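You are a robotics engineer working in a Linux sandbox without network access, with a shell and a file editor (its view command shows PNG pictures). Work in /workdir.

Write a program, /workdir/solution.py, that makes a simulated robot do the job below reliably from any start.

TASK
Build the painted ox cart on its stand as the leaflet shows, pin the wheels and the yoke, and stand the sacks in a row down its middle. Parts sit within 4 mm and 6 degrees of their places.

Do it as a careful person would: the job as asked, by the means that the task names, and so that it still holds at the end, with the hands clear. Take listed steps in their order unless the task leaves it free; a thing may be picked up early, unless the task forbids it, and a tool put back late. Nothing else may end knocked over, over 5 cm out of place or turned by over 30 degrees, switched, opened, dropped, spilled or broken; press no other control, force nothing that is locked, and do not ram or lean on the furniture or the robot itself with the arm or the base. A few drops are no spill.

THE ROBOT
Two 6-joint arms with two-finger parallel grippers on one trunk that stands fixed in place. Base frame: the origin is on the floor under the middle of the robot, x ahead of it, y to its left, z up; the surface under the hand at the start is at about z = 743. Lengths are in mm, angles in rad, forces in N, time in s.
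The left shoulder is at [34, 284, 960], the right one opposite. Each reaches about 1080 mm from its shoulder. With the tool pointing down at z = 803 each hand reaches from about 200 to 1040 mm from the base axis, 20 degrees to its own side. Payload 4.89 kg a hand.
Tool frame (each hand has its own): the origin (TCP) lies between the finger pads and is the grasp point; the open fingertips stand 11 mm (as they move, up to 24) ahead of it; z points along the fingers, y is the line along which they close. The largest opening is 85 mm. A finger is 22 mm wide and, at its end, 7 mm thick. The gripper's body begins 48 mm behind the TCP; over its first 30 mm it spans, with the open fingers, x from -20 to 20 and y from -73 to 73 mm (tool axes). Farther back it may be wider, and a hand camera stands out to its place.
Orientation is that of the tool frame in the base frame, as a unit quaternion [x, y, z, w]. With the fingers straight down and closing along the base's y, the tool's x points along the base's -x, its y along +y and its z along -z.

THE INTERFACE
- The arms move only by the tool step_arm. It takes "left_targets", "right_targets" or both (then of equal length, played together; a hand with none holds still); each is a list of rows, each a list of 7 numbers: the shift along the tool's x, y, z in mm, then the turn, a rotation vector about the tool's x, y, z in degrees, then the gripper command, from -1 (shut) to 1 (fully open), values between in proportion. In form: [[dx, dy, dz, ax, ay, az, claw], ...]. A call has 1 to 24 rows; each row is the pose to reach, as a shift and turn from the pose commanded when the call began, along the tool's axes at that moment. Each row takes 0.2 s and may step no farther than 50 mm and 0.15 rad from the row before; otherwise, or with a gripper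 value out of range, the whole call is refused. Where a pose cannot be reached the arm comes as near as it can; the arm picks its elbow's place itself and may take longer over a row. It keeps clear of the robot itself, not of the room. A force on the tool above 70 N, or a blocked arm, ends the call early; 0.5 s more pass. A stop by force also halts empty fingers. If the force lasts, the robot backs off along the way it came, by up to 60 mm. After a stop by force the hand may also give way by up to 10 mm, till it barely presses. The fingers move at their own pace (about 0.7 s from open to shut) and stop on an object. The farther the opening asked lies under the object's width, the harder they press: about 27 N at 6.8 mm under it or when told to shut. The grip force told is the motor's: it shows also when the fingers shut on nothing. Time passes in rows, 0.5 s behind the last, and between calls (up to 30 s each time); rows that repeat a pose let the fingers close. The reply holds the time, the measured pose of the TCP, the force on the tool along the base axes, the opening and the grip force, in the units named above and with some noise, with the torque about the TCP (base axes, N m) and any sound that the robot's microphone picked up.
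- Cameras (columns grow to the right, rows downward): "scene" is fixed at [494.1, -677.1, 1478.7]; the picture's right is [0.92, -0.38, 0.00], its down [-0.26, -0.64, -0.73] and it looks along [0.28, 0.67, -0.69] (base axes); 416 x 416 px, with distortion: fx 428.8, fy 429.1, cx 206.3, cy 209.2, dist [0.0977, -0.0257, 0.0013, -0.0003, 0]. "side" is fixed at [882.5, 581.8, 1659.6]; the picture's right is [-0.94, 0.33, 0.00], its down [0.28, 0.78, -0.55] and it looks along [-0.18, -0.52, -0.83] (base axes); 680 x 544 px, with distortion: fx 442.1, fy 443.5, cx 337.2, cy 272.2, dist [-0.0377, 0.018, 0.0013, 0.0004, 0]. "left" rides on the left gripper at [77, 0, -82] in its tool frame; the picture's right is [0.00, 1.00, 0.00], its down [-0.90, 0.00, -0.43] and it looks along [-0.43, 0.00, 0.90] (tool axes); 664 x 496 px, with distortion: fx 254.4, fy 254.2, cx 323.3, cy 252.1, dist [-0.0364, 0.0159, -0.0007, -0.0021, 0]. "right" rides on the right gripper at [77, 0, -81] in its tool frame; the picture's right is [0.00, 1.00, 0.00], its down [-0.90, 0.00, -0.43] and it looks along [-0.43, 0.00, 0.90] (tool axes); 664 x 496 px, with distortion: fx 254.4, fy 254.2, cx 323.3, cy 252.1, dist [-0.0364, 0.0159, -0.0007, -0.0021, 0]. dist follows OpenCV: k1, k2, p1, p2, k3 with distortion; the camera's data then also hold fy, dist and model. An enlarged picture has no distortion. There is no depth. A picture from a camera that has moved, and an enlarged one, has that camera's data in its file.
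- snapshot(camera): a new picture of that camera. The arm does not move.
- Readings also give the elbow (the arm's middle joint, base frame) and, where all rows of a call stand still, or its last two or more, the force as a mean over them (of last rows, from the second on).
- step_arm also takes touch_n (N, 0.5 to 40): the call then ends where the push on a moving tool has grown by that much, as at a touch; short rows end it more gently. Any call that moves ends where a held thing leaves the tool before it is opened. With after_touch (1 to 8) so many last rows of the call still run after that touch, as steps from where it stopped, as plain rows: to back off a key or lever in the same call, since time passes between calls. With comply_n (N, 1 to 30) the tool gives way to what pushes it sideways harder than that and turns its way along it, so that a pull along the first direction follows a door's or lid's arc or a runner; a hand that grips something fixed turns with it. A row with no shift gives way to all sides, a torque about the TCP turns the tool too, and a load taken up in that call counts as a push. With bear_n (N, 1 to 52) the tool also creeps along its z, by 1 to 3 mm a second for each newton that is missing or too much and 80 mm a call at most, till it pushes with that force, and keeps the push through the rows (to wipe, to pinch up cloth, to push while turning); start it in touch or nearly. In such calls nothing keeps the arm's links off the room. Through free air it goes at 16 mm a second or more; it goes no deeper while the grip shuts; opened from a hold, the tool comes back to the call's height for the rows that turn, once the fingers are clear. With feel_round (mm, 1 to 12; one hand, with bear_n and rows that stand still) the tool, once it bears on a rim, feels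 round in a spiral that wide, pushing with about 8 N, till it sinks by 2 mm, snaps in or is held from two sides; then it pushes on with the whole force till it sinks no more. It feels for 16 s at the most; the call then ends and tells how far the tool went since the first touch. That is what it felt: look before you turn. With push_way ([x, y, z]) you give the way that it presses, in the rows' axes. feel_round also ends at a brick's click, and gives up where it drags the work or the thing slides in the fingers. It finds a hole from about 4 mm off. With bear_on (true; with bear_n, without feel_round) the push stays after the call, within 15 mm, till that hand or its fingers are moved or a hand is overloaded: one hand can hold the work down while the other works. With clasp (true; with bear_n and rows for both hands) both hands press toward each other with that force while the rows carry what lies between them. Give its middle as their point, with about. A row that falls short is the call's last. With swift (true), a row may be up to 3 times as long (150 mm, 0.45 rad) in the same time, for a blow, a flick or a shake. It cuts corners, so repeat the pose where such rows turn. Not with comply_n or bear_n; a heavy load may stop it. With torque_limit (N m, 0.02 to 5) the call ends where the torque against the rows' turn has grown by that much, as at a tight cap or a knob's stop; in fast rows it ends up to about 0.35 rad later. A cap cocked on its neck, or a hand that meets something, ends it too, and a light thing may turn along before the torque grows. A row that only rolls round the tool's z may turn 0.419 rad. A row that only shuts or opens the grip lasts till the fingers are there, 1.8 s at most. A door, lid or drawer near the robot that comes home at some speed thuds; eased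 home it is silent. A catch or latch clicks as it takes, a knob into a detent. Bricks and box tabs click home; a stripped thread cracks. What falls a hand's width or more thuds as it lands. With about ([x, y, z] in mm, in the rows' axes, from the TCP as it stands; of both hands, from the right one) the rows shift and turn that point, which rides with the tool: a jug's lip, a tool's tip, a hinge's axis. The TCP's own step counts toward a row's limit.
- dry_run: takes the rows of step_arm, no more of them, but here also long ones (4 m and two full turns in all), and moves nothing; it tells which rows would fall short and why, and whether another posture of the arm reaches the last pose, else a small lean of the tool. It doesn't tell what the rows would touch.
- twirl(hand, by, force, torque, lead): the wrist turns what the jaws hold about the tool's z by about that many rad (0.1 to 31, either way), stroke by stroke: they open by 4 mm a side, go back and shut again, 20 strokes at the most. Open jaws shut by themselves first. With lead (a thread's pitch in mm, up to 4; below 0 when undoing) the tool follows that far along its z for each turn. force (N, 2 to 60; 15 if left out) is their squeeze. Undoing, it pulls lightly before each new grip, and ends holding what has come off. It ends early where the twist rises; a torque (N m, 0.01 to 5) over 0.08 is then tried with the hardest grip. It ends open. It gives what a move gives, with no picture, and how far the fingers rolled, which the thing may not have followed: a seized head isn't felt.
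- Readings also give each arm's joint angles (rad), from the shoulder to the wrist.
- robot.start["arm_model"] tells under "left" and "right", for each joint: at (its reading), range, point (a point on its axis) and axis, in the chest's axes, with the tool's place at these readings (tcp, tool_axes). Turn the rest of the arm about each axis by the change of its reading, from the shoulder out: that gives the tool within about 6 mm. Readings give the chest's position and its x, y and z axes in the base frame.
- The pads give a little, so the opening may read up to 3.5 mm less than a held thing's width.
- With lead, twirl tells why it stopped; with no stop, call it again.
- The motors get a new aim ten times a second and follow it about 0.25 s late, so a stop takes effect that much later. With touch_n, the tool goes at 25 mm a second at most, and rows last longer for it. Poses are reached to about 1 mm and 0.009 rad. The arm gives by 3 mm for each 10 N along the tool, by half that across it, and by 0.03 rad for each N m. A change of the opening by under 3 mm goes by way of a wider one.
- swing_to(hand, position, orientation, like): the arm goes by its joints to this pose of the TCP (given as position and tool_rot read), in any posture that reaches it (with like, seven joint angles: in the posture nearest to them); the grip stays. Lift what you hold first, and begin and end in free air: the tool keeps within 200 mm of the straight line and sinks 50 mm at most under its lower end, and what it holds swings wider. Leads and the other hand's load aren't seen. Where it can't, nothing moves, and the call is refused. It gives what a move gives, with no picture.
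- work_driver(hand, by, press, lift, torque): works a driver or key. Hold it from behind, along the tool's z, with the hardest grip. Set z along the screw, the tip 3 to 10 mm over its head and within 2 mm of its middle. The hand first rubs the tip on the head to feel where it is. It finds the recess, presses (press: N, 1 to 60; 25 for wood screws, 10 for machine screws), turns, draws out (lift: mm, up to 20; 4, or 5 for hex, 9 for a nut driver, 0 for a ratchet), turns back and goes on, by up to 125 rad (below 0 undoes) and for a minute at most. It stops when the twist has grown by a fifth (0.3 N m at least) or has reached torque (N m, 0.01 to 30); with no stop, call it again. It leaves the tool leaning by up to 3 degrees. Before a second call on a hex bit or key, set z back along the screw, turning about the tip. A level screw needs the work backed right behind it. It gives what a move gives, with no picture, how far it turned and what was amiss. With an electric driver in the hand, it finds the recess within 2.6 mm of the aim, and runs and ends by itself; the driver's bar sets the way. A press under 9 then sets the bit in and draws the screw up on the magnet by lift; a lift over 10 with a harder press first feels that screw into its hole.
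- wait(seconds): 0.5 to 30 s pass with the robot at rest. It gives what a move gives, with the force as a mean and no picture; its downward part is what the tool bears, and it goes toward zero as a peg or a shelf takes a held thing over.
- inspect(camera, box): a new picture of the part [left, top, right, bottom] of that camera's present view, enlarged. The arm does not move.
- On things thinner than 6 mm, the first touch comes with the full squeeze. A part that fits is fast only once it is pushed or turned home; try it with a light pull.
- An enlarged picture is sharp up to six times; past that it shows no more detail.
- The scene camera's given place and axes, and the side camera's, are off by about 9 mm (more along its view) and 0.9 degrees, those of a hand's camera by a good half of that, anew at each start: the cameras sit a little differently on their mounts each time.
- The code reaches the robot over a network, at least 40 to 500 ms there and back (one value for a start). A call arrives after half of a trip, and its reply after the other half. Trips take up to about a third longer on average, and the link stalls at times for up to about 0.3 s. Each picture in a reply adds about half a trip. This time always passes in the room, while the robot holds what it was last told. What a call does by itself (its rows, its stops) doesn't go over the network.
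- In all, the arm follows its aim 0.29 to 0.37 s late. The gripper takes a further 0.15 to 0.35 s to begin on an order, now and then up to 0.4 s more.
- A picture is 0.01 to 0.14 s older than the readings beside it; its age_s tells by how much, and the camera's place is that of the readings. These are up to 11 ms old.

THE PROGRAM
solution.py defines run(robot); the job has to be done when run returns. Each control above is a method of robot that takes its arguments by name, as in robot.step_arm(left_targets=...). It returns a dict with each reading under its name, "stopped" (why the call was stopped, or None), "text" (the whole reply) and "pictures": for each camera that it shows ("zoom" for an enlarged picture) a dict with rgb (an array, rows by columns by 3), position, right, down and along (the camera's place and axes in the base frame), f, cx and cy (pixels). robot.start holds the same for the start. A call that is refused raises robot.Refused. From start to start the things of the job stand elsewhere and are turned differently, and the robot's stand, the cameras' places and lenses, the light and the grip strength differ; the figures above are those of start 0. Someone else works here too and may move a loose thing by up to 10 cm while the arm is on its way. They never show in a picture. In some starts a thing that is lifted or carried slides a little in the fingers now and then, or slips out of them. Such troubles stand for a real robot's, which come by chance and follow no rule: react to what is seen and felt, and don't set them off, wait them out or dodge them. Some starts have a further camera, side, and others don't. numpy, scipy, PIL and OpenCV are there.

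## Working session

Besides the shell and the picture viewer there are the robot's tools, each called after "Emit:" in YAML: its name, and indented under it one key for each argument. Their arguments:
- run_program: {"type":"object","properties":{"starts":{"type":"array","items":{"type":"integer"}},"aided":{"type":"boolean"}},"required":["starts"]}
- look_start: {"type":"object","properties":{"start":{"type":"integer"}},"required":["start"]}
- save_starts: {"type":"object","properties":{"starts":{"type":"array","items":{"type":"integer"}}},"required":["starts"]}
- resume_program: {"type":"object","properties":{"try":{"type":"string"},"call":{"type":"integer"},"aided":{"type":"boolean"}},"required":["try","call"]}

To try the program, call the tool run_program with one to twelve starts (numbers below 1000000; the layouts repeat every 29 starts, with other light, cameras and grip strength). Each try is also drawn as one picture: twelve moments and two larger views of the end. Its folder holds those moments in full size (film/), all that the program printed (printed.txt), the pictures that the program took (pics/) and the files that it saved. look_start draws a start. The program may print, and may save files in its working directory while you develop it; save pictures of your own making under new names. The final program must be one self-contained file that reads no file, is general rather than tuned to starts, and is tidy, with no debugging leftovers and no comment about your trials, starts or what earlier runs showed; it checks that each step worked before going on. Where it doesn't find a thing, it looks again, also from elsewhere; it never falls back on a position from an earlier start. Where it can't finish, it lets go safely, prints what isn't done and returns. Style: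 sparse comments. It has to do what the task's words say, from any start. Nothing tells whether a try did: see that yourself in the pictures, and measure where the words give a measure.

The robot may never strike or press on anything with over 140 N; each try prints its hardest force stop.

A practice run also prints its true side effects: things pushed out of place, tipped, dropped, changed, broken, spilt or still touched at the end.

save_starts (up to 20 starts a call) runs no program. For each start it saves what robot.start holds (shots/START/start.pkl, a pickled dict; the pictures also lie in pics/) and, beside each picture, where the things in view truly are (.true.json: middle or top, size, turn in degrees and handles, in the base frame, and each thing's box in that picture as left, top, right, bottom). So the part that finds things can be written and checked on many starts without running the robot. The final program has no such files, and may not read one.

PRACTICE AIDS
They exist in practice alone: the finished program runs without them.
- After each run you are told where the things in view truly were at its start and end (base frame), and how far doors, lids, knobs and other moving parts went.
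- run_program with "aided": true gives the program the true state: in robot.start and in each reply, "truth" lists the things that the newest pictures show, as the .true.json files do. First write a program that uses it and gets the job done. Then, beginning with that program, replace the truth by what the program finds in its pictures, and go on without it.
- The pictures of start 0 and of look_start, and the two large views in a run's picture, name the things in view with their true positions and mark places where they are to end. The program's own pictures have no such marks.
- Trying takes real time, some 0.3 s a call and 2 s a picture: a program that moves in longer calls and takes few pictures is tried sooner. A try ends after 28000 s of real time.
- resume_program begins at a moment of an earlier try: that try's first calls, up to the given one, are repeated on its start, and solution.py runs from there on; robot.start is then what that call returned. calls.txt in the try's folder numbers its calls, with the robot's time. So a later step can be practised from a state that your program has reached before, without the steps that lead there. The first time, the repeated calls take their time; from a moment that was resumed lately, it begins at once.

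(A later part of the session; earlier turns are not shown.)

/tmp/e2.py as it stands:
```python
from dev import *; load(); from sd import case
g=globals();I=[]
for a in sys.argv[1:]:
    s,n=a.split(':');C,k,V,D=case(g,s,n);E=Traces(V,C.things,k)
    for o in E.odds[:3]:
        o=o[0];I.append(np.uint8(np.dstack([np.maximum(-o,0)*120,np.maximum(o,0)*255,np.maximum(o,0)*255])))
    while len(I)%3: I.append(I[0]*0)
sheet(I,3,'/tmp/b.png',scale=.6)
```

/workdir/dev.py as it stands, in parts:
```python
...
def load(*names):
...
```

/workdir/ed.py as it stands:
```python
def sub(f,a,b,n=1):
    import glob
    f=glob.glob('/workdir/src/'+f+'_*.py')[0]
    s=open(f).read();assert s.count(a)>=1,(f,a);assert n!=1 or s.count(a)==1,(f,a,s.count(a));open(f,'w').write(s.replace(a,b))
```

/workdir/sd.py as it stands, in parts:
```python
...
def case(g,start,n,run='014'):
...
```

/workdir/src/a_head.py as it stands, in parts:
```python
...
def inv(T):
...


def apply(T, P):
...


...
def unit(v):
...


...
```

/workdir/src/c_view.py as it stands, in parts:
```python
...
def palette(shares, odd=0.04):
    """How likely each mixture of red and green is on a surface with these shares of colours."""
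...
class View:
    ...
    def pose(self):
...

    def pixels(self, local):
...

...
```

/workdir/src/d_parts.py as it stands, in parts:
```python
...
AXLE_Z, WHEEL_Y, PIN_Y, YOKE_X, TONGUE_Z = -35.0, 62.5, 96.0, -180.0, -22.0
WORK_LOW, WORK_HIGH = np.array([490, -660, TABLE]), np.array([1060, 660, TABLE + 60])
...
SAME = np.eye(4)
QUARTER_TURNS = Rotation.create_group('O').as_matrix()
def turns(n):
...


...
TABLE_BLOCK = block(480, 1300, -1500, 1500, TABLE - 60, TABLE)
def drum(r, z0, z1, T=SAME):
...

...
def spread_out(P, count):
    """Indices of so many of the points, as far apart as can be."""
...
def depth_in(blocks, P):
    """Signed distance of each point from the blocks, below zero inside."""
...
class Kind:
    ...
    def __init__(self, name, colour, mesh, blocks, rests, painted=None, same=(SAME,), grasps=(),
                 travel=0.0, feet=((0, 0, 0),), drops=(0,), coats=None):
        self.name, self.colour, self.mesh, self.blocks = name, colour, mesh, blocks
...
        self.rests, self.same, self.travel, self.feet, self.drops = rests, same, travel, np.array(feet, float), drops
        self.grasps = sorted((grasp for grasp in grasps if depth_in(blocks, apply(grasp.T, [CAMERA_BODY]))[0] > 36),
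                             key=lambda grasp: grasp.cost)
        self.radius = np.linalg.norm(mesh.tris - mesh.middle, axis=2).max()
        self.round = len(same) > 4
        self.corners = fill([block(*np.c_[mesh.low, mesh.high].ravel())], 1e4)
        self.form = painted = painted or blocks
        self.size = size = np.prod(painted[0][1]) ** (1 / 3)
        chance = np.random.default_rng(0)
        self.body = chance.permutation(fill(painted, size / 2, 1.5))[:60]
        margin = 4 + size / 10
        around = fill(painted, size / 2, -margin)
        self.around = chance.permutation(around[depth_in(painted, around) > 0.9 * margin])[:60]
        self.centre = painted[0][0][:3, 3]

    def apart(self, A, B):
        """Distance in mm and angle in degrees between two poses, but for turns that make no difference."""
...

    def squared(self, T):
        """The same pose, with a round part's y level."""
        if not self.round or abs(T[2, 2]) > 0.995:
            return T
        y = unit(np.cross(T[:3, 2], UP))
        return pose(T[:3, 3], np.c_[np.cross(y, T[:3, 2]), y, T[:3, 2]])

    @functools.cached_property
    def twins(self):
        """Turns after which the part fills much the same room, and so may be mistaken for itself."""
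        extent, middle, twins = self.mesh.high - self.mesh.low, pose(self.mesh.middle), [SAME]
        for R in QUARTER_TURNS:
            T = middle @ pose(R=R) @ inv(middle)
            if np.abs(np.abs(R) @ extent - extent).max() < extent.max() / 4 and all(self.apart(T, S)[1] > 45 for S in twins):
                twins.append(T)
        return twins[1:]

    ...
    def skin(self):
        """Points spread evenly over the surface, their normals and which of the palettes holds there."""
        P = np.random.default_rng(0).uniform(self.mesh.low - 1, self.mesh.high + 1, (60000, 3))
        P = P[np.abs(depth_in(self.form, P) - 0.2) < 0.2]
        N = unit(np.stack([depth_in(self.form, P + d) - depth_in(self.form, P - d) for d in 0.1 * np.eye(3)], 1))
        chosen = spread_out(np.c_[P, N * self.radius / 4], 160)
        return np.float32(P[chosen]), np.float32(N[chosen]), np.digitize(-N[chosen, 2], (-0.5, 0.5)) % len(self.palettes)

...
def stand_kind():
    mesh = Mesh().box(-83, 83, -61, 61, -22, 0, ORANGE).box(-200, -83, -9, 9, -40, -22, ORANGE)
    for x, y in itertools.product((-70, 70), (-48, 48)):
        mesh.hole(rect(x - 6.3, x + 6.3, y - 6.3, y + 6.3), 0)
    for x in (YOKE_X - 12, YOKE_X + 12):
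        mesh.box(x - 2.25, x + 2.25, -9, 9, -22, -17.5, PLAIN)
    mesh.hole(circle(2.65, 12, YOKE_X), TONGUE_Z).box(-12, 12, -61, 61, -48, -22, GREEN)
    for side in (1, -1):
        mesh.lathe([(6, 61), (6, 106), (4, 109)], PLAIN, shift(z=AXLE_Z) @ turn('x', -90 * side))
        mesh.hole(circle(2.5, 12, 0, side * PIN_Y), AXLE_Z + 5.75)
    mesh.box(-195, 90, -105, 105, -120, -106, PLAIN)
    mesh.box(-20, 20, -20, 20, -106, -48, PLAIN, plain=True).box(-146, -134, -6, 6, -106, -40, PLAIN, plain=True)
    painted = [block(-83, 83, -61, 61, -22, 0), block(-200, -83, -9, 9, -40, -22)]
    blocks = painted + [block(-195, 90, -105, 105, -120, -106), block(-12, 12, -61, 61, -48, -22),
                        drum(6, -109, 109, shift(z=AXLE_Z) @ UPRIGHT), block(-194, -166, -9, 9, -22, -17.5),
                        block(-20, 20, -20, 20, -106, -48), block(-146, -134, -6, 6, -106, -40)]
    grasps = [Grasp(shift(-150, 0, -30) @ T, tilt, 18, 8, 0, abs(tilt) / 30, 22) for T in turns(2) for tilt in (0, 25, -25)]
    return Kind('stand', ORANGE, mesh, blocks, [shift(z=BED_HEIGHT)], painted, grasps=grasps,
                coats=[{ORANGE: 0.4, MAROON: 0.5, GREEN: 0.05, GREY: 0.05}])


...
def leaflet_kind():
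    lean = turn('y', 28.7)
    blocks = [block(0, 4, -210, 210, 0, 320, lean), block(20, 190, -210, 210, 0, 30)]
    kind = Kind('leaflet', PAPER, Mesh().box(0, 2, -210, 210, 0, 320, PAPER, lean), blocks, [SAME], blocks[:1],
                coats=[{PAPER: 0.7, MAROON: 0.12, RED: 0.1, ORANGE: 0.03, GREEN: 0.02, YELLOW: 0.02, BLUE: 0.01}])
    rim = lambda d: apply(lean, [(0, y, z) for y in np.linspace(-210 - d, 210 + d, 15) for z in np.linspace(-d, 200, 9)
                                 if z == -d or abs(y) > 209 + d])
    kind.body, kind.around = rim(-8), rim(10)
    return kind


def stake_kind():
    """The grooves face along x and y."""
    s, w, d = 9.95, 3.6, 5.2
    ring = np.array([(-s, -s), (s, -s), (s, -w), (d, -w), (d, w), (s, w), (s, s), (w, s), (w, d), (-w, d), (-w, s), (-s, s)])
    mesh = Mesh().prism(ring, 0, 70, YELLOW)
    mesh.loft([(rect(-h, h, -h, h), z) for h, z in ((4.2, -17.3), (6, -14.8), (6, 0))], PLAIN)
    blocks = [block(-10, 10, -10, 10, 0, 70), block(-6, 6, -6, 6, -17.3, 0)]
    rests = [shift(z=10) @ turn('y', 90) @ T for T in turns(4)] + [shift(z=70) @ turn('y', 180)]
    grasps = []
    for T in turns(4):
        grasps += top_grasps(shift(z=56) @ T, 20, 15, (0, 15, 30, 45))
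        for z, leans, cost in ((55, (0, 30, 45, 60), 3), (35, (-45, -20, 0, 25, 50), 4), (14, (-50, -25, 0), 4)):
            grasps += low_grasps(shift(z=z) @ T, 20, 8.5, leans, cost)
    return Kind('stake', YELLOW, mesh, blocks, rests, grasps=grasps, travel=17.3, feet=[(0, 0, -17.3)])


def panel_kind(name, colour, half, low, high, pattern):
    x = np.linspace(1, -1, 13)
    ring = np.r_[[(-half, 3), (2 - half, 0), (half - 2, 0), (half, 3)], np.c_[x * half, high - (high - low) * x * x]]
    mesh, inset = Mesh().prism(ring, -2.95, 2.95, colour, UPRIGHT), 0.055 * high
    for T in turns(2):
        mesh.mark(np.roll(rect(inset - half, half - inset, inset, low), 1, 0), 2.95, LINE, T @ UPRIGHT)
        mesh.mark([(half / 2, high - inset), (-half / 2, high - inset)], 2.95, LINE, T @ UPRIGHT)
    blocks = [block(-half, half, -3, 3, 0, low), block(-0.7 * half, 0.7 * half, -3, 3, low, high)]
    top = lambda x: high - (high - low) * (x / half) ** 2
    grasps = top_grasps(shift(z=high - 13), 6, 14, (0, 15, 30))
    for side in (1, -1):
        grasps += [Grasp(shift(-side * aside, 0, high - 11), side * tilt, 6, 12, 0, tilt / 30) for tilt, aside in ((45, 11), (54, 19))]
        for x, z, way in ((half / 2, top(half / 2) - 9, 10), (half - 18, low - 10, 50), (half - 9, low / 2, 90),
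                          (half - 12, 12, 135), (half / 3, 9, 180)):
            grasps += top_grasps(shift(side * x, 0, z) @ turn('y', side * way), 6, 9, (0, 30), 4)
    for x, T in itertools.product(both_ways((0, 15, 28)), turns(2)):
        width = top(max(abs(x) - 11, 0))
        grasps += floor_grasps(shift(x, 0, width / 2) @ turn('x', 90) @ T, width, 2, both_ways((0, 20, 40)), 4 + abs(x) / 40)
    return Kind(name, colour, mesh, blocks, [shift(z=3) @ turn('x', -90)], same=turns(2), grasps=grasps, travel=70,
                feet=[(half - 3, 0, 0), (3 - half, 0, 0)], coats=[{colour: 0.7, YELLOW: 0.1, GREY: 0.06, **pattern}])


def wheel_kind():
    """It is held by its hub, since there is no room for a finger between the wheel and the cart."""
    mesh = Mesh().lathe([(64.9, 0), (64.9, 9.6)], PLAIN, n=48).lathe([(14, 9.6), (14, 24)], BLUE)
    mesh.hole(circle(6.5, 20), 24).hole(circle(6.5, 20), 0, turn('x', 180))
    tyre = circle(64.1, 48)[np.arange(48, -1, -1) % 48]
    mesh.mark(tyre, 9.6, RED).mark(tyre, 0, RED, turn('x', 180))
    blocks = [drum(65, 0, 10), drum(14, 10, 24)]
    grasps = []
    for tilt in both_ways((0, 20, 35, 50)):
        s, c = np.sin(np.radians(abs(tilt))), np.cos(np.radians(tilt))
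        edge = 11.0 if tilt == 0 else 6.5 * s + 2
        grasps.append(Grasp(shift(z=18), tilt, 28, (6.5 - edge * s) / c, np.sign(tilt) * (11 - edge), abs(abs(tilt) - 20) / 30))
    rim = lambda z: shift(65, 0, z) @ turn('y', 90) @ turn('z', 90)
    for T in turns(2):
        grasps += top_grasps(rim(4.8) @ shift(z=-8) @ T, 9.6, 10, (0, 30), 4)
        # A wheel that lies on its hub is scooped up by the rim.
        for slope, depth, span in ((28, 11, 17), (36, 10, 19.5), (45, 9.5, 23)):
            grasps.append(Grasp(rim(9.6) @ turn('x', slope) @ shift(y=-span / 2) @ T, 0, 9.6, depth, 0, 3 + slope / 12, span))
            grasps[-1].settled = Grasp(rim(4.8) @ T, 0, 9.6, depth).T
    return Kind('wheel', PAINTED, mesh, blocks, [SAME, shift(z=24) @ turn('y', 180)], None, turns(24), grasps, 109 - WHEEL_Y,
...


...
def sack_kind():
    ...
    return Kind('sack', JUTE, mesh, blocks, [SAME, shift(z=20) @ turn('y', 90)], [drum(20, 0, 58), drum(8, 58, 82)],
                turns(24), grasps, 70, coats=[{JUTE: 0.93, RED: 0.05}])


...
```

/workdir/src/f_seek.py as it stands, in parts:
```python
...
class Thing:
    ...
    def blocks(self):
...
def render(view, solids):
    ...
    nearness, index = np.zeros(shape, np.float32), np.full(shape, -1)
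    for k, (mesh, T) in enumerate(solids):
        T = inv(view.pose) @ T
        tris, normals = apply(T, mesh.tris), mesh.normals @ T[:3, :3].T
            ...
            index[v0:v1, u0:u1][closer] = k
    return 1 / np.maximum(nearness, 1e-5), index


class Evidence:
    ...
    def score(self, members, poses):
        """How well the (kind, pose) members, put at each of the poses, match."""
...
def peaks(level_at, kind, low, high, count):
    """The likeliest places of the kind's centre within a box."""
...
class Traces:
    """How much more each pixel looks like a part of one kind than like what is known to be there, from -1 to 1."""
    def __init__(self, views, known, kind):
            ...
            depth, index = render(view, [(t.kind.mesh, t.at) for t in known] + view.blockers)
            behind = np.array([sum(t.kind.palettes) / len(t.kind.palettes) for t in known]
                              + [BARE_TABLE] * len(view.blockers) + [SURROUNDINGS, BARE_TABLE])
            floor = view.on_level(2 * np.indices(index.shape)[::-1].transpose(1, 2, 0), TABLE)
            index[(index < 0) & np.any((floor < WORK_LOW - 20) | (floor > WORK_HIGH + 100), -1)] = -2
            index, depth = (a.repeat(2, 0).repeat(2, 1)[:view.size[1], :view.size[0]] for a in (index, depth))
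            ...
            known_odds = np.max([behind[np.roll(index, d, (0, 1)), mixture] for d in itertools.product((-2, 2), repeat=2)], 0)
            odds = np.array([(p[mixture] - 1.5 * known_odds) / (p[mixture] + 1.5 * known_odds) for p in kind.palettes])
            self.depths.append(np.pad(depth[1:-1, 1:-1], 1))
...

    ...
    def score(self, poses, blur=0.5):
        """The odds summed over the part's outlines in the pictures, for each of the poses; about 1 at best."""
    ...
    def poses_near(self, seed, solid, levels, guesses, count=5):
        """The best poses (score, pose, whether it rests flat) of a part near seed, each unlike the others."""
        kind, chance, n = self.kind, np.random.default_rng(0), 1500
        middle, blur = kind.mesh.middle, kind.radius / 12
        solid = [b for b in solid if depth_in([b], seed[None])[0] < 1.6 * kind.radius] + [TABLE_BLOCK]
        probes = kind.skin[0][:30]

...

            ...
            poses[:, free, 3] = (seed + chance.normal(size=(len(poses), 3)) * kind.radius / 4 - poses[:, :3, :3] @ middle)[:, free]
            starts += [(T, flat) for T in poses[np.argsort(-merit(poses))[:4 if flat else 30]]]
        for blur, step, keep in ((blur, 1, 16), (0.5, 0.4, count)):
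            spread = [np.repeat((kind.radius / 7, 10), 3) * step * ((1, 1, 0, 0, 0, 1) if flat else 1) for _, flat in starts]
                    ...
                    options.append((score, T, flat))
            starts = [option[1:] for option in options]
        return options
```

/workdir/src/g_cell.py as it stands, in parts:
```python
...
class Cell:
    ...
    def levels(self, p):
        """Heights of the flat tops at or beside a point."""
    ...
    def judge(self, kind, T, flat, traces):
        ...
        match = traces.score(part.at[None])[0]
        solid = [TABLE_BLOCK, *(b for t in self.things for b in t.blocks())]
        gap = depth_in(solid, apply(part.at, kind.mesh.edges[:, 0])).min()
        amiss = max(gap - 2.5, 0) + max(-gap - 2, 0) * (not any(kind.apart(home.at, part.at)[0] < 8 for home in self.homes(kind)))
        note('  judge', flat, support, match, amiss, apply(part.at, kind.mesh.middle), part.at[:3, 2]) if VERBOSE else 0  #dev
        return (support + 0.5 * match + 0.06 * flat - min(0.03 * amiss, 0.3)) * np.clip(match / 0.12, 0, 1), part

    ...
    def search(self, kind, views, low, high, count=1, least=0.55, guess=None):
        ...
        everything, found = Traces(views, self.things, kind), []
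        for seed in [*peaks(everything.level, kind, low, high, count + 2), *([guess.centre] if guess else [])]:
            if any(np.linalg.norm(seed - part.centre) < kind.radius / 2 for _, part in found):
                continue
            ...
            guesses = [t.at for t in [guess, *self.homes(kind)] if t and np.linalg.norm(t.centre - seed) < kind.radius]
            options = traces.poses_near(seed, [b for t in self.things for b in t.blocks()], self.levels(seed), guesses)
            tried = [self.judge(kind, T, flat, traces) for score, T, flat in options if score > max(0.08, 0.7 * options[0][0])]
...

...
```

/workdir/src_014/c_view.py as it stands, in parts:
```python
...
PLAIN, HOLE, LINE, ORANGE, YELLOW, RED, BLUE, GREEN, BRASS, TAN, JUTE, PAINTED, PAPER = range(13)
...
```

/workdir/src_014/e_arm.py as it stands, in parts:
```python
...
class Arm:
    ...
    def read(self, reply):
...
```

View /tmp/b.png

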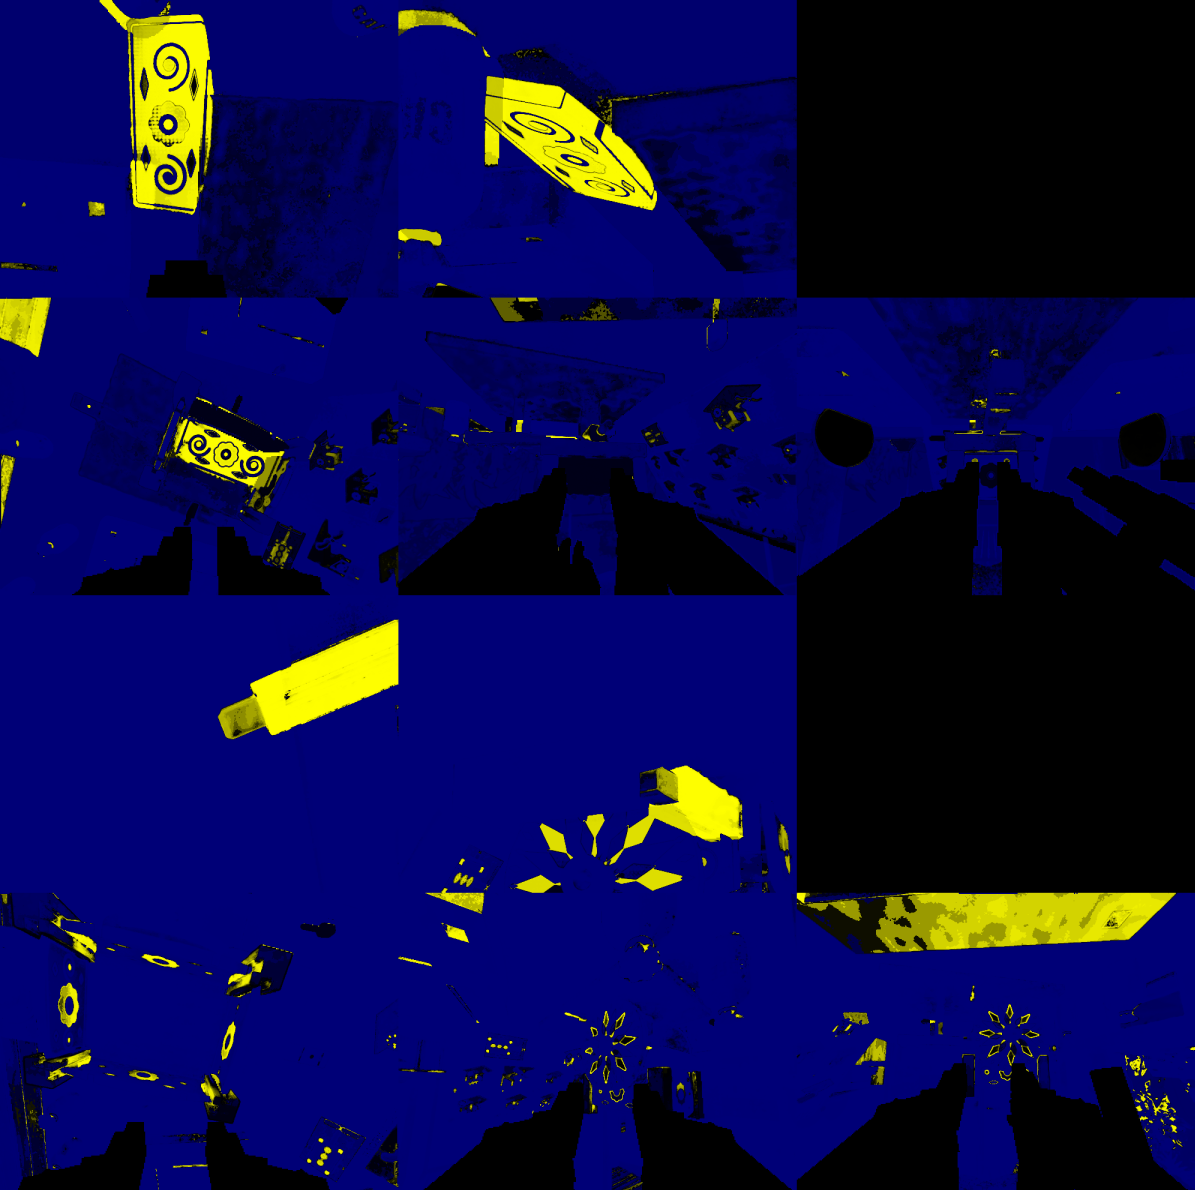

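```bash
cd /workdir && cat > /tmp/ed4.py <<'E'
from ed import sub
sub('d',"        self.palettes = [palette(shares) for shares in coats or [{colour: 1}]]\n","")
sub('d',"        self.form = painted = painted or blocks\n","""        painted = painted or blocks
        self.coats = [(palette(shares), under or painted) for shares, under in coats or [({colour: 1}, None)]]
""")
s=open('src/d_parts.py').read()
a=s.index("        P = P[np.abs(depth_in(self.form");b=s.index("    @functools.cached_property\n    def balls")
s=s[:a]+'''        depth = lambda P: np.array([depth_in(under, P) for _, under in self.coats])
        P = P[np.abs(depth(P).min(0) - 0.2) < 0.2]
        N = unit(np.stack([depth(P + d).min(0) - depth(P - d).min(0) for d in 0.1 * np.eye(3)], 1))
        chosen = spread_out(np.c_[P, N * self.radius / 4], 160)
        return np.float32(P[chosen]), np.float32(N[chosen]), depth(P[chosen]).argmin(0)

'''+s[b:]
open('src/d_parts.py','w').write(s)
sub('d',"which of the palettes holds there","which of the coats is there")
sub('d',"coats=[{ORANGE: 0.4, MAROON: 0.5, GREEN: 0.05, GREY: 0.05}]","coats=[({ORANGE: 0.5, MAROON: 0.5, GREEN: 0.08, GREY: 0.1}, None)]")
sub('d',"coats=[{PAPER: 0.7, MAROON: 0.12, RED: 0.1, ORANGE: 0.03, GREEN: 0.02, YELLOW: 0.02, BLUE: 0.01}]","coats=[({PAPER: 0.7, MAROON: 0.15, RED: 0.15, ORANGE: 0.05, GREEN: 0.1, YELLOW: 0.1, BLUE: 0.05}, None)]")
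sub('d',"coats=[{colour: 0.7, YELLOW: 0.1, GREY: 0.06, **pattern}]","coats=[({colour: 0.8, YELLOW: 0.45, BRASS: 0.15, GREY: 0.1, **pattern}, None)]")
sub('d',"""None, turns(24), grasps, 109 - WHEEL_Y,
                coats=[{RED: 0.4, BLUE: 0.25, YELLOW: 0.13, GREY: 0.15, GREEN: 0.07}, {GREY: 0.7, BLUE: 0.3}, {RED: 1}])""","""blocks[:1], turns(24), grasps, 109 - WHEEL_Y,
                coats=[({RED: 0.4, BLUE: 0.3, YELLOW: 0.45, BRASS: 0.15, GREY: 0.15, GREEN: 0.15}, [drum(64, 5, 10), blocks[1]]),
                       ({GREY: 0.7}, [drum(65, 0.2, 9.8)]), ({RED: 1}, [drum(64, 0, 5)])])""")
sub('d',"coats=[{JUTE: 0.93, RED: 0.05}]","coats=[({JUTE: 1, RED: 0.05}, None)]")
sub('d',"blocks, rests, grasps=grasps, travel=17.3, feet=[(0, 0, -17.3)])","blocks, rests, blocks[:1], grasps=grasps, travel=17.3, feet=[(0, 0, -17.3)],\n                coats=[({YELLOW: 1, BRASS: 0.3}, None), ({JUTE: 0.5, TAN: 0.3, BRASS: 0.2}, blocks[1:])])")
sub('f',"[sum(t.kind.palettes) / len(t.kind.palettes) for t in known]","[np.max([p for p, _ in t.kind.coats], 0) for t in known]")
sub('f',"for p in kind.palettes])","for p, _ in kind.coats])")
s=open('src/f_seek.py').read()
a=s.index("    for k, (mesh, T) in enumerate(solids):\n        T = inv(view.pose) @ T");b=s.index("    return 1 / np.maximum(nearness")
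s=s[:a]+'''    rays = np.dstack([(2 * np.indices(shape)[::-1].transpose(1, 2, 0) - view.centre) / view.f, np.ones(shape)]).astype(np.float32)
    for k, (mesh, T) in enumerate(solids):
        T = inv(view.pose) @ T
        tris, normals = apply(T, mesh.tris), mesh.normals @ T[:3, :3].T
        height = (tris[:, 0] * normals).sum(1)
        corners = view.pixels(tris) / 2
        low = np.clip(np.floor(corners.min(1)), 0, shape[::-1]).astype(int)
        high = np.clip(np.ceil(corners.max(1)) + 1, 0, shape[::-1]).astype(int)
        sides = np.float32(np.cross(tris, np.roll(tris, -1, 1)))
        for i in np.flatnonzero((height < -0.1) & (tris[..., 2].max(1) > 5) & (high > low).all(1)):
            window = np.s_[low[i, 1]:high[i, 1], low[i, 0]:high[i, 0]]
            plane = rays[window] @ np.float32(normals[i] / height[i])
            closer = (rays[window] @ sides[i].T <= 0).all(2) & (plane > nearness[window])
            nearness[window][closer], index[window][closer] = plane[closer], k
'''+s[b:]
open('src/f_seek.py','w').write(s)
E
./py /tmp/ed4.py; (./py st.py all 0 > /tmp/s0.txt 2>&1 & ./py st.py all 1 > /tmp/s1.txt 2>&1; wait; cat /tmp/s0.txt /tmp/s1.txt);  ./py st.py 20:164 20:1737 21:411 21:321 20:1567| grep -v "^  judge.* 0.[012]"
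```

```text
2:0765 yoke w3 new 2.2/122 334.1/122 | old 3.8/58 400.6/91 | 2s
20:0164 stake c2 new 17.6/0 | old 17.5/0 | 2s
20:1386 pin w8 new 300.4/66 263.3/15 | old 208.5/0 293.0/36 | 4s
21:0104 stake w3 new 6.5/22 | old 6.2/22 | 2s
21:0321 gate w3 new 3.0/90 | old 1.0/4 280.5/105 | 2s
21:0397 side w3 new 24.6/25 | old 138.1/103 37.6/41 | 3s
21:0433 side w8 new 647.2/49 640.4/49 | old 26.1/41 | 3s
21:0538 side w8 new 18.9/36 537.8/87 | old - | 4s
3:0620 side w3 new 5.7/6 | old 27.0/18 | 2s
new, old, all [46 40 55]
2:0344 side w3 new 13.1/15 | old 40.4/40 | 3s
20:1358 pin w3 new - | old 218.5/8 | 1s
20:1567 yoke w3 new 2.0/55 | old 3.4/12 311.2/70 | 2s
20:1737 pin c2 new 23.2/0 | old 1.0/0 | 2s
21:0518 side w3 new 22.5/0 | old - | 2s
3:0232 gate w3 new 11.9/3 | old 8.1/0 | 2s
new, old, all [48 32 54]
  judge True 0.56 0.51 0 [ 797.33 -352.34  784.92] [ 0.39 -0.92 -0.  ]
  judge True 0.63 0.52 0 [ 804.02 -368.16  784.94] [-0.39  0.92 -0.  ]
  judge True 0.6 0.47 0 [ 797.44 -352.52  784.84] [-0.39  0.92 -0.  ]
  judge True 0.9 0.47 0 [ 797.28 -352.2   784.87] [ 0.39 -0.92 -0.  ]
  judge True 0.52 0.48 0 [ 797.6  -352.92  784.84] [-0.39  0.92 -0.  ]
  judge False 0.48 0.45 0 [ 797.59 -352.85  784.84] [-0.39  0.92 -0.01]
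  judge False 0.52 0.49 0 [ 797.46 -352.58  784.82] [-0.39  0.92 -0.  ]
  judge False 0.55 0.51 0 [ 797.34 -352.35  784.91] [ 0.39 -0.92 -0.  ]
  judge False 0.7 0.46 0 [ 797.3  -352.25  784.86] [ 0.39 -0.92 -0.  ]
  judge False 0.82 0.49 0 [ 797.35 -352.36  784.91] [ 0.39 -0.92 -0.  ]
  judge False 0.61 0.47 0 [ 797.46 -352.55  784.81] [-0.39  0.92 -0.  ]
  judge False 0.38 0.49 0 [ 797.56 -352.8   784.91] [-0.38  0.92 -0.03]
seed stake [ 802.58 -373.9   785.02] [1.2  1.06 0.95 0.93]
  judge False 0.73 0.5 0 [ 804.06 -368.24  784.87] [-0.39  0.92 -0.  ]
  judge False 0.63 0.52 0 [ 804.14 -368.46  784.93] [-0.39  0.92 -0.  ]
  judge False 0.92 0.49 0 [ 804.03 -368.15  784.87] [-0.39  0.92 -0.  ]
  judge False 0.86 0.46 0 [ 804.09 -368.33  784.92] [-0.39  0.92 -0.  ]
  judge False 0.45 0.43 2.08 [ 805.35 -368.66  783.73] [-0.39  0.92 -0.01]
  judge False 0.62 0.52 0 [ 804.14 -368.45  784.94] [-0.39  0.92 -0.  ]
  judge False 0.86 0.46 0 [ 804.1  -368.34  784.92] [-0.39  0.92 -0.  ]
  judge False 0.72 0.5 0 [ 804.08 -368.3   784.88] [-0.39  0.92 -0.  ]
  judge False 0.68 0.31 0 [ 803.57 -367.04  784.82] [ 0.39 -0.92  0.  ]
seed stake [ 827.63 -409.59  784.76] [1.17 1.09 1.09 0.98]
20:164 stake c2 new 17.6/0 | old 17.5/0 | 2s
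seed pin [782.28 -69.38 770.5 ] [0.59 0.48 0.42 0.41]
  judge False 0.49 -0.02 2.95 [775.74 -63.04 804.17] [-0.1  -0.88  0.47]
seed pin [774.28 -77.38 814.5 ] [0.57 0.43 0.42 0.35]
seed pin [714.28 -93.38 794.5 ] []
seed pin [743.57 -76.09 779.79] [ 0.36  0.11 -0.  ]
20:1737 pin c2 new 23.2/0 | old 1.0/0 | 2s
seed side [821.44  45.34 884.99] [0.91 0.54 0.26 0.23]
seed side [883.25 -10.84 924.32] [ 0.2   0.2  -0.07 -0.08]
seed side [835.44  31.25 887.75] [0.26 0.26 0.23 0.16]
21:411 side c2 new 1.8/0 | old - | 3s
  judge False 0.33 0.31 0.64 [ 767.62 -252.61  807.46] [-0.05 -0.05  1.  ]
  judge False 0.62 0.52 12.61 [ 766.67 -253.72  794.06] [-0.01 -0.15 -0.99]
seed gate [ 768.61 -277.83  788.81] [0.7  0.67 0.58 0.55]
  judge False 0.46 0.42 5.47 [ 768.88 -257.29  786.39] [-0.04  0.31  0.95]
seed gate [ 768.61 -232.03  809.16] [0.7  0.68 0.67 0.51]
seed gate [ 610.84 -140.42  951.67] []
seed gate [ 646.47 -196.4   936.4 ] []
21:321 gate w3 new 3.0/90 | old 1.0/4 280.5/105 | 2s
  judge False 0.31 0.6 1.3 [1009.29   56.01  756.32] [-0.16 -0.03  0.99]
seed yoke [1001.81   29.17  757.11] [0.77 0.72 0.72 0.68]
seed yoke [935.97 -13.16 931.11] []
seed yoke [ 785.49 -168.35  912.3 ] []
20:1567 yoke w3 new 2.0/55 | old 3.4/12 311.2/70 | 2s
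```

View /tmp/a.png

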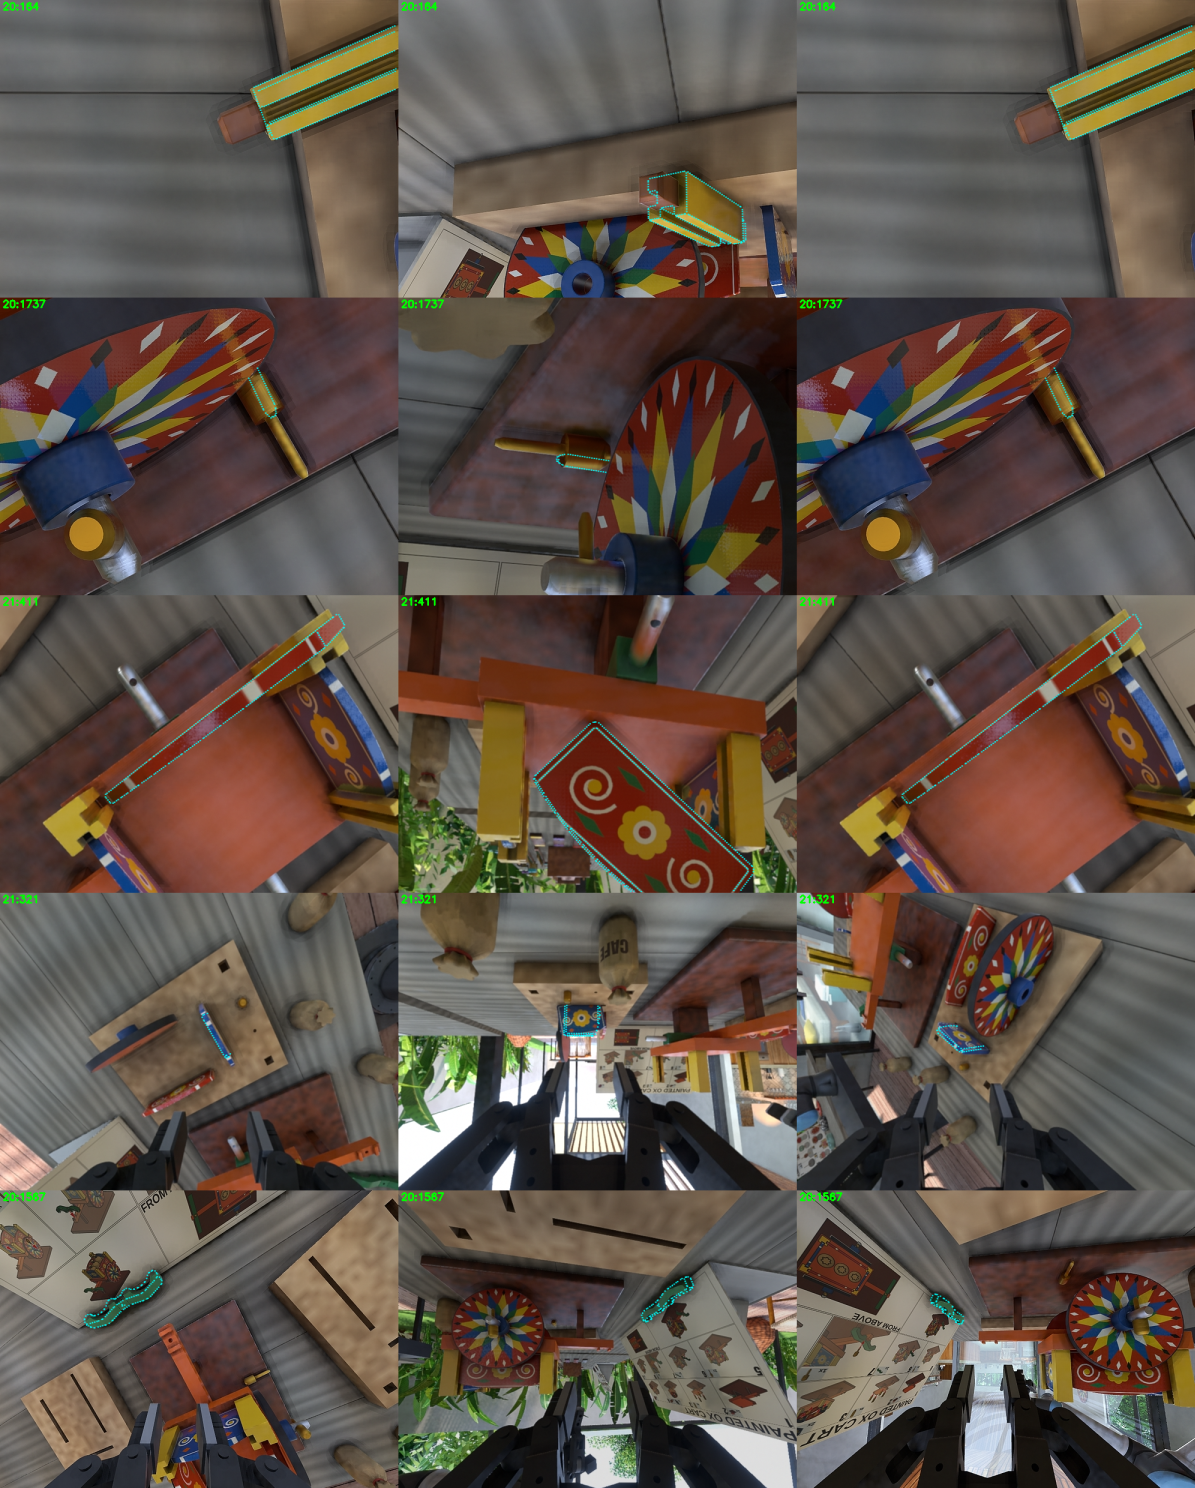

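```bash
cd /workdir && sed -i 's/({JUTE: 0.5, TAN: 0.3, BRASS: 0.2}, blocks\[1:\])/({MAROON: 0.5, TAN: 0.4, ORANGE: 0.2}, blocks[1:])/' src/d_parts.py && ./py st.py 20:1737 | head -20; ./py st.py 20:164 | tail -1; ./py /tmp/e2.py 20:1737 20:1386 21:433; cat > /tmp/e3.py <<'E'
from dev import *; load(); from sd import case
C,k,V,D=case(globals(),20,1737);E=Traces(V,C.things,k);print(E.score(np.array(D['found'])),D['found'][0],D['guess'])
E
./py /tmp/e3.py
```

```text
  judge False 0.48 0.24 3.88 [784.84 -68.14 768.89] [0.03 0.99 0.11]
  judge False 0.6 0.18 3.09 [786.75 -57.17 768.63] [0.08 1.   0.01]
  judge False 0.47 0.22 5.3 [784.27 -60.69 770.16] [-0.05  0.99  0.15]
  judge False 0.44 0.09 5.11 [783.34 -58.48 769.95] [-0.28  0.95  0.15]
  judge False 0.49 0.13 5.21 [787.06 -55.66 770.09] [-0.03  0.99  0.14]
  judge False 0.63 0.07 0 [784.49 -55.66 765.44] [-0.02 -1.   -0.02]
seed pin [782.28 -69.38 770.5 ] [0.59 0.48 0.42 0.41]
  judge False 0.56 0.11 0 [779.33 -64.22 804.05] [ 0.11  0.88 -0.47]
  judge False 0.53 0.09 0 [781.11 -63.68 806.11] [ 0.25  0.93 -0.27]
  judge False 0.51 0.08 0.14 [776.48 -76.05 816.56] [ 0.2   0.46 -0.87]
  judge False 0.57 0.08 0 [780.71 -66.05 802.45] [ 0.23  0.84 -0.5 ]
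  judge False 0.59 0.05 2.71 [774.67 -77.55 824.07] [ 0.19  0.42 -0.88]
  judge False 0.49 -0.02 2.95 [775.74 -63.04 804.17] [-0.1  -0.88  0.47]
seed pin [774.28 -77.38 814.5 ] [0.57 0.43 0.42 0.35]
seed pin [714.28 -93.38 794.5 ] []
  judge False 0.38 0.11 2.08 [771.44 -58.74 771.9 ] [-0.83  0.53  0.18]
  judge False 0.22 -0.56 0 [756.39 -74.59 775.59] [-0.96 -0.03  0.27]
  judge False 0.41 0.03 0.05 [770.78 -58.89 769.28] [ 0.81 -0.54 -0.21]
seed pin [743.57 -76.09 779.79] [ 0.36  0.11 -0.  ]
20:1737 pin c2 new 23.2/0 | old 1.0/0 | 2s
20:164 stake c2 new 1.1/0 | old 17.5/0 | 2s
[0.3] [[  0.     1.    -0.03 784.48]
 [ -0.01   0.03   1.   -76.43]
 [  1.    -0.     0.01 765.21]
 [  0.     0.     0.     1.  ]] [[  0.34  -0.03  -0.94 751.55]
 [  0.01   1.    -0.03 -75.86]
 [  0.94   0.     0.34 776.86]
 [  0.     0.     0.     1.  ]]
```

View /tmp/b.png

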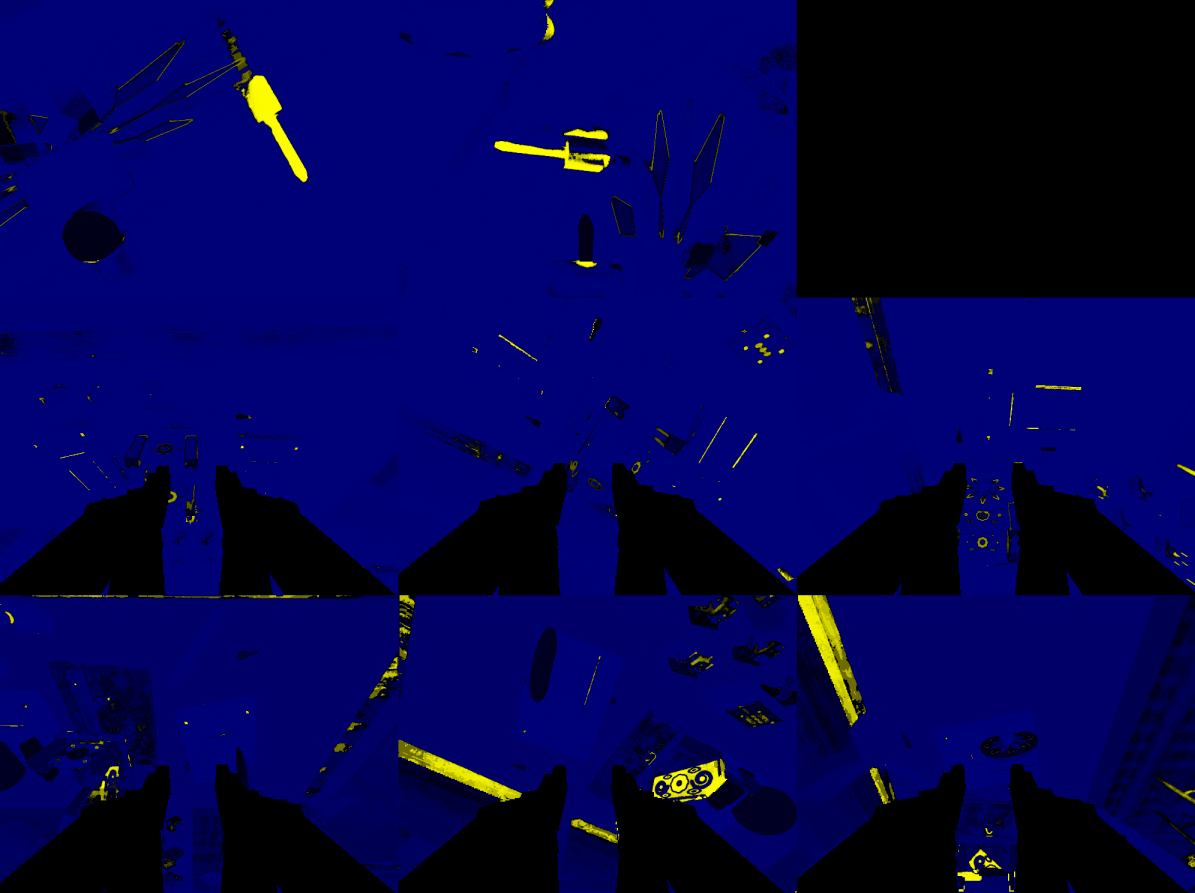

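```bash
cd /workdir && cat > /tmp/ed5.py <<'E'
from ed import sub
s=open('src/d_parts.py').read()
a=s.index("        extent, middle, twins = self.mesh.high");b=s.index("    @functools.cached_property\n    def skin")
s=s[:a]+'''        extent, twins = self.mesh.high - self.mesh.low, [SAME]
        for R, pivot in itertools.product(QUARTER_TURNS, (self.mesh.middle, self.centre)):
            T = pose(pivot) @ pose(R=R) @ pose(-pivot)
            if np.abs(np.abs(R) @ extent - extent).max() < extent.max() / 4:
                if all(np.any(np.greater(self.apart(T, other), (4, 45))) for other in twins):
                    twins.append(T)
        return twins[1:]

'''+s[b:]
open('src/d_parts.py','w').write(s)
sub('f',"(floor < WORK_LOW - 20) | (floor > WORK_HIGH + 100), -1)]","(floor < WORK_LOW + (20, 20, -1)) | (floor > WORK_HIGH + (100, -20, 0)), -1)]")
sub('f',"kind, chance, n = self.kind, np.random.default_rng(0), 1500","kind, chance, n = self.kind, np.random.default_rng(0), 3000")
sub('f',"[:4 if flat else 30]]","[:5 if flat else 40]]")
sub('f',"in ((blur, 1, 16), (0.5, 0.4, count)):","in ((blur, 1, 16), (blur / 2, 0.8, 12), (0.5, 0.4, count)):")
sub('f',"            starts = [option[1:] for option in options]\n","            starts = [option[1:] for option in options] + [(options[0][1] @ twin, False) for twin in kind.twins]\n")
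sub('g',"""        for seed in [*peaks(everything.level, kind, low, high, count + 2), *([guess.centre] if guess else [])]:
""","""        solid = [TABLE_BLOCK, *(b for t in self.things for b in t.blocks())]
        seeds = [p for p in peaks(everything.level, kind, low, high, 30) if -10 < depth_in(solid, p[None])[0] < kind.radius + 10]
        for seed in seeds[:count + 3] + ([guess.centre] if guess else []):
""")
sub('g',"traces.poses_near(seed, [b for t in self.things for b in t.blocks()], self.levels(seed), guesses)","traces.poses_near(seed, solid, self.levels(seed), guesses)")
sub('f',"solid = [b for b in solid if depth_in([b], seed[None])[0] < 1.6 * kind.radius] + [TABLE_BLOCK]","solid = [b for b in solid if b is TABLE_BLOCK or depth_in([b], seed[None])[0] < 1.6 * kind.radius]")
sub('g',"(support + 0.5 * match + 0.06 * flat","(support + 0.7 * match + 0.06 * flat")
E
./py /tmp/ed5.py; time (./py st.py all 0 > /tmp/s0.txt 2>&1 & ./py st.py all 1 > /tmp/s1.txt 2>&1; wait; cat /tmp/s0.txt /tmp/s1.txt); cat /tmp/v6.py
```

```text
2:0765 yoke w3 new 2.6/122 | old 3.8/58 400.6/91 | 2s
20:1386 pin w8 new 298.6/71 256.8/50 | old 208.5/0 293.0/36 | 5s
21:0321 gate w3 new 4.0/7 | old 1.0/4 280.5/105 | 3s
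21:0397 side w3 new 86.7/88 | old 138.1/103 37.6/41 | 4s
21:0433 side w8 new 8.1/31 | old 26.1/41 | 5s
21:0538 side w8 new 7.0/33 | old - | 4s
new, old, all [49 40 55]
2:0344 side w3 new 52.3/33 131.0/100 | old 40.4/40 | 5s
20:0483 wheel w8 new 2.8/13 | old 35.3/152 | 2s
20:1358 pin w3 new - | old 218.5/8 | 3s
21:0411 side c2 new - | old - | 4s
21:0518 side w3 new 24.7/0 | old - | 3s
3:0944 wheel w3 new 6.3/5 | old 7.3/5 280.0/48 | 1s
new, old, all [48 32 54]
from dev import *; load('abcdefg'); import cv2; from alltruth import truth
g=globals();OUT={}
NAME={'ox yoke':YOKE,'brass pin':PIN,'little coffee sack':SACK}
for s in map(int,sys.argv[1:]):
    A,V=survey_views(f'runs/010_start{s}',g);t0=time.time()
    class R: start=pickle.load(open(f'shots/{s}/start.pkl','rb'))
    c=Cell(R);c.arms=list(A.values());c.balance(V);ok=c.find_furniture(V);t1=time.time()
    if not ok: print(s,'FAIL',len(c.things));continue
    tr=truth(s);m=f"{s} stand {apply(c.stand.at,(-55,0,-60))-[t for t in tr if t['name']=='cart stand'][0]['centre']} leaflet {c.things[-1].at[:3,3]} {heading(c.things[-1].at):.0f}"
    for kind,n in((YOKE,1),(SACK,3),(PIN,3)):
        P=c.search(kind,V,WORK_LOW,WORK_HIGH,n);c.things+=P;m+=f'\n   {kind.name} {len(P)}'
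        for t in tr:
            if NAME.get(t['name']) is kind and P:
                p=min(P,key=lambda p:np.linalg.norm(p.centre-t['centre']))
                ax=(turn('z',t['yaw']-90)@turn('y',-t['tilt']))[:3,2] if kind is PIN else UP
                m+=f" {apply(p.at,kind.mesh.middle)-t['centre']} {angle(p.at[:3,2],-ax if abs(ax[2])<.5 else ax):.0f}"
    print(m,round(t1-t0,1),round(time.time()-t1,1))
    OUT[s]=[(t.kind.name,t.at) for t in c.things]
pickle.dump(OUT,open('/tmp/sv2.pkl','wb'))
real	1m37.697s
user	3m8.576s
sys	0m2.533s
```

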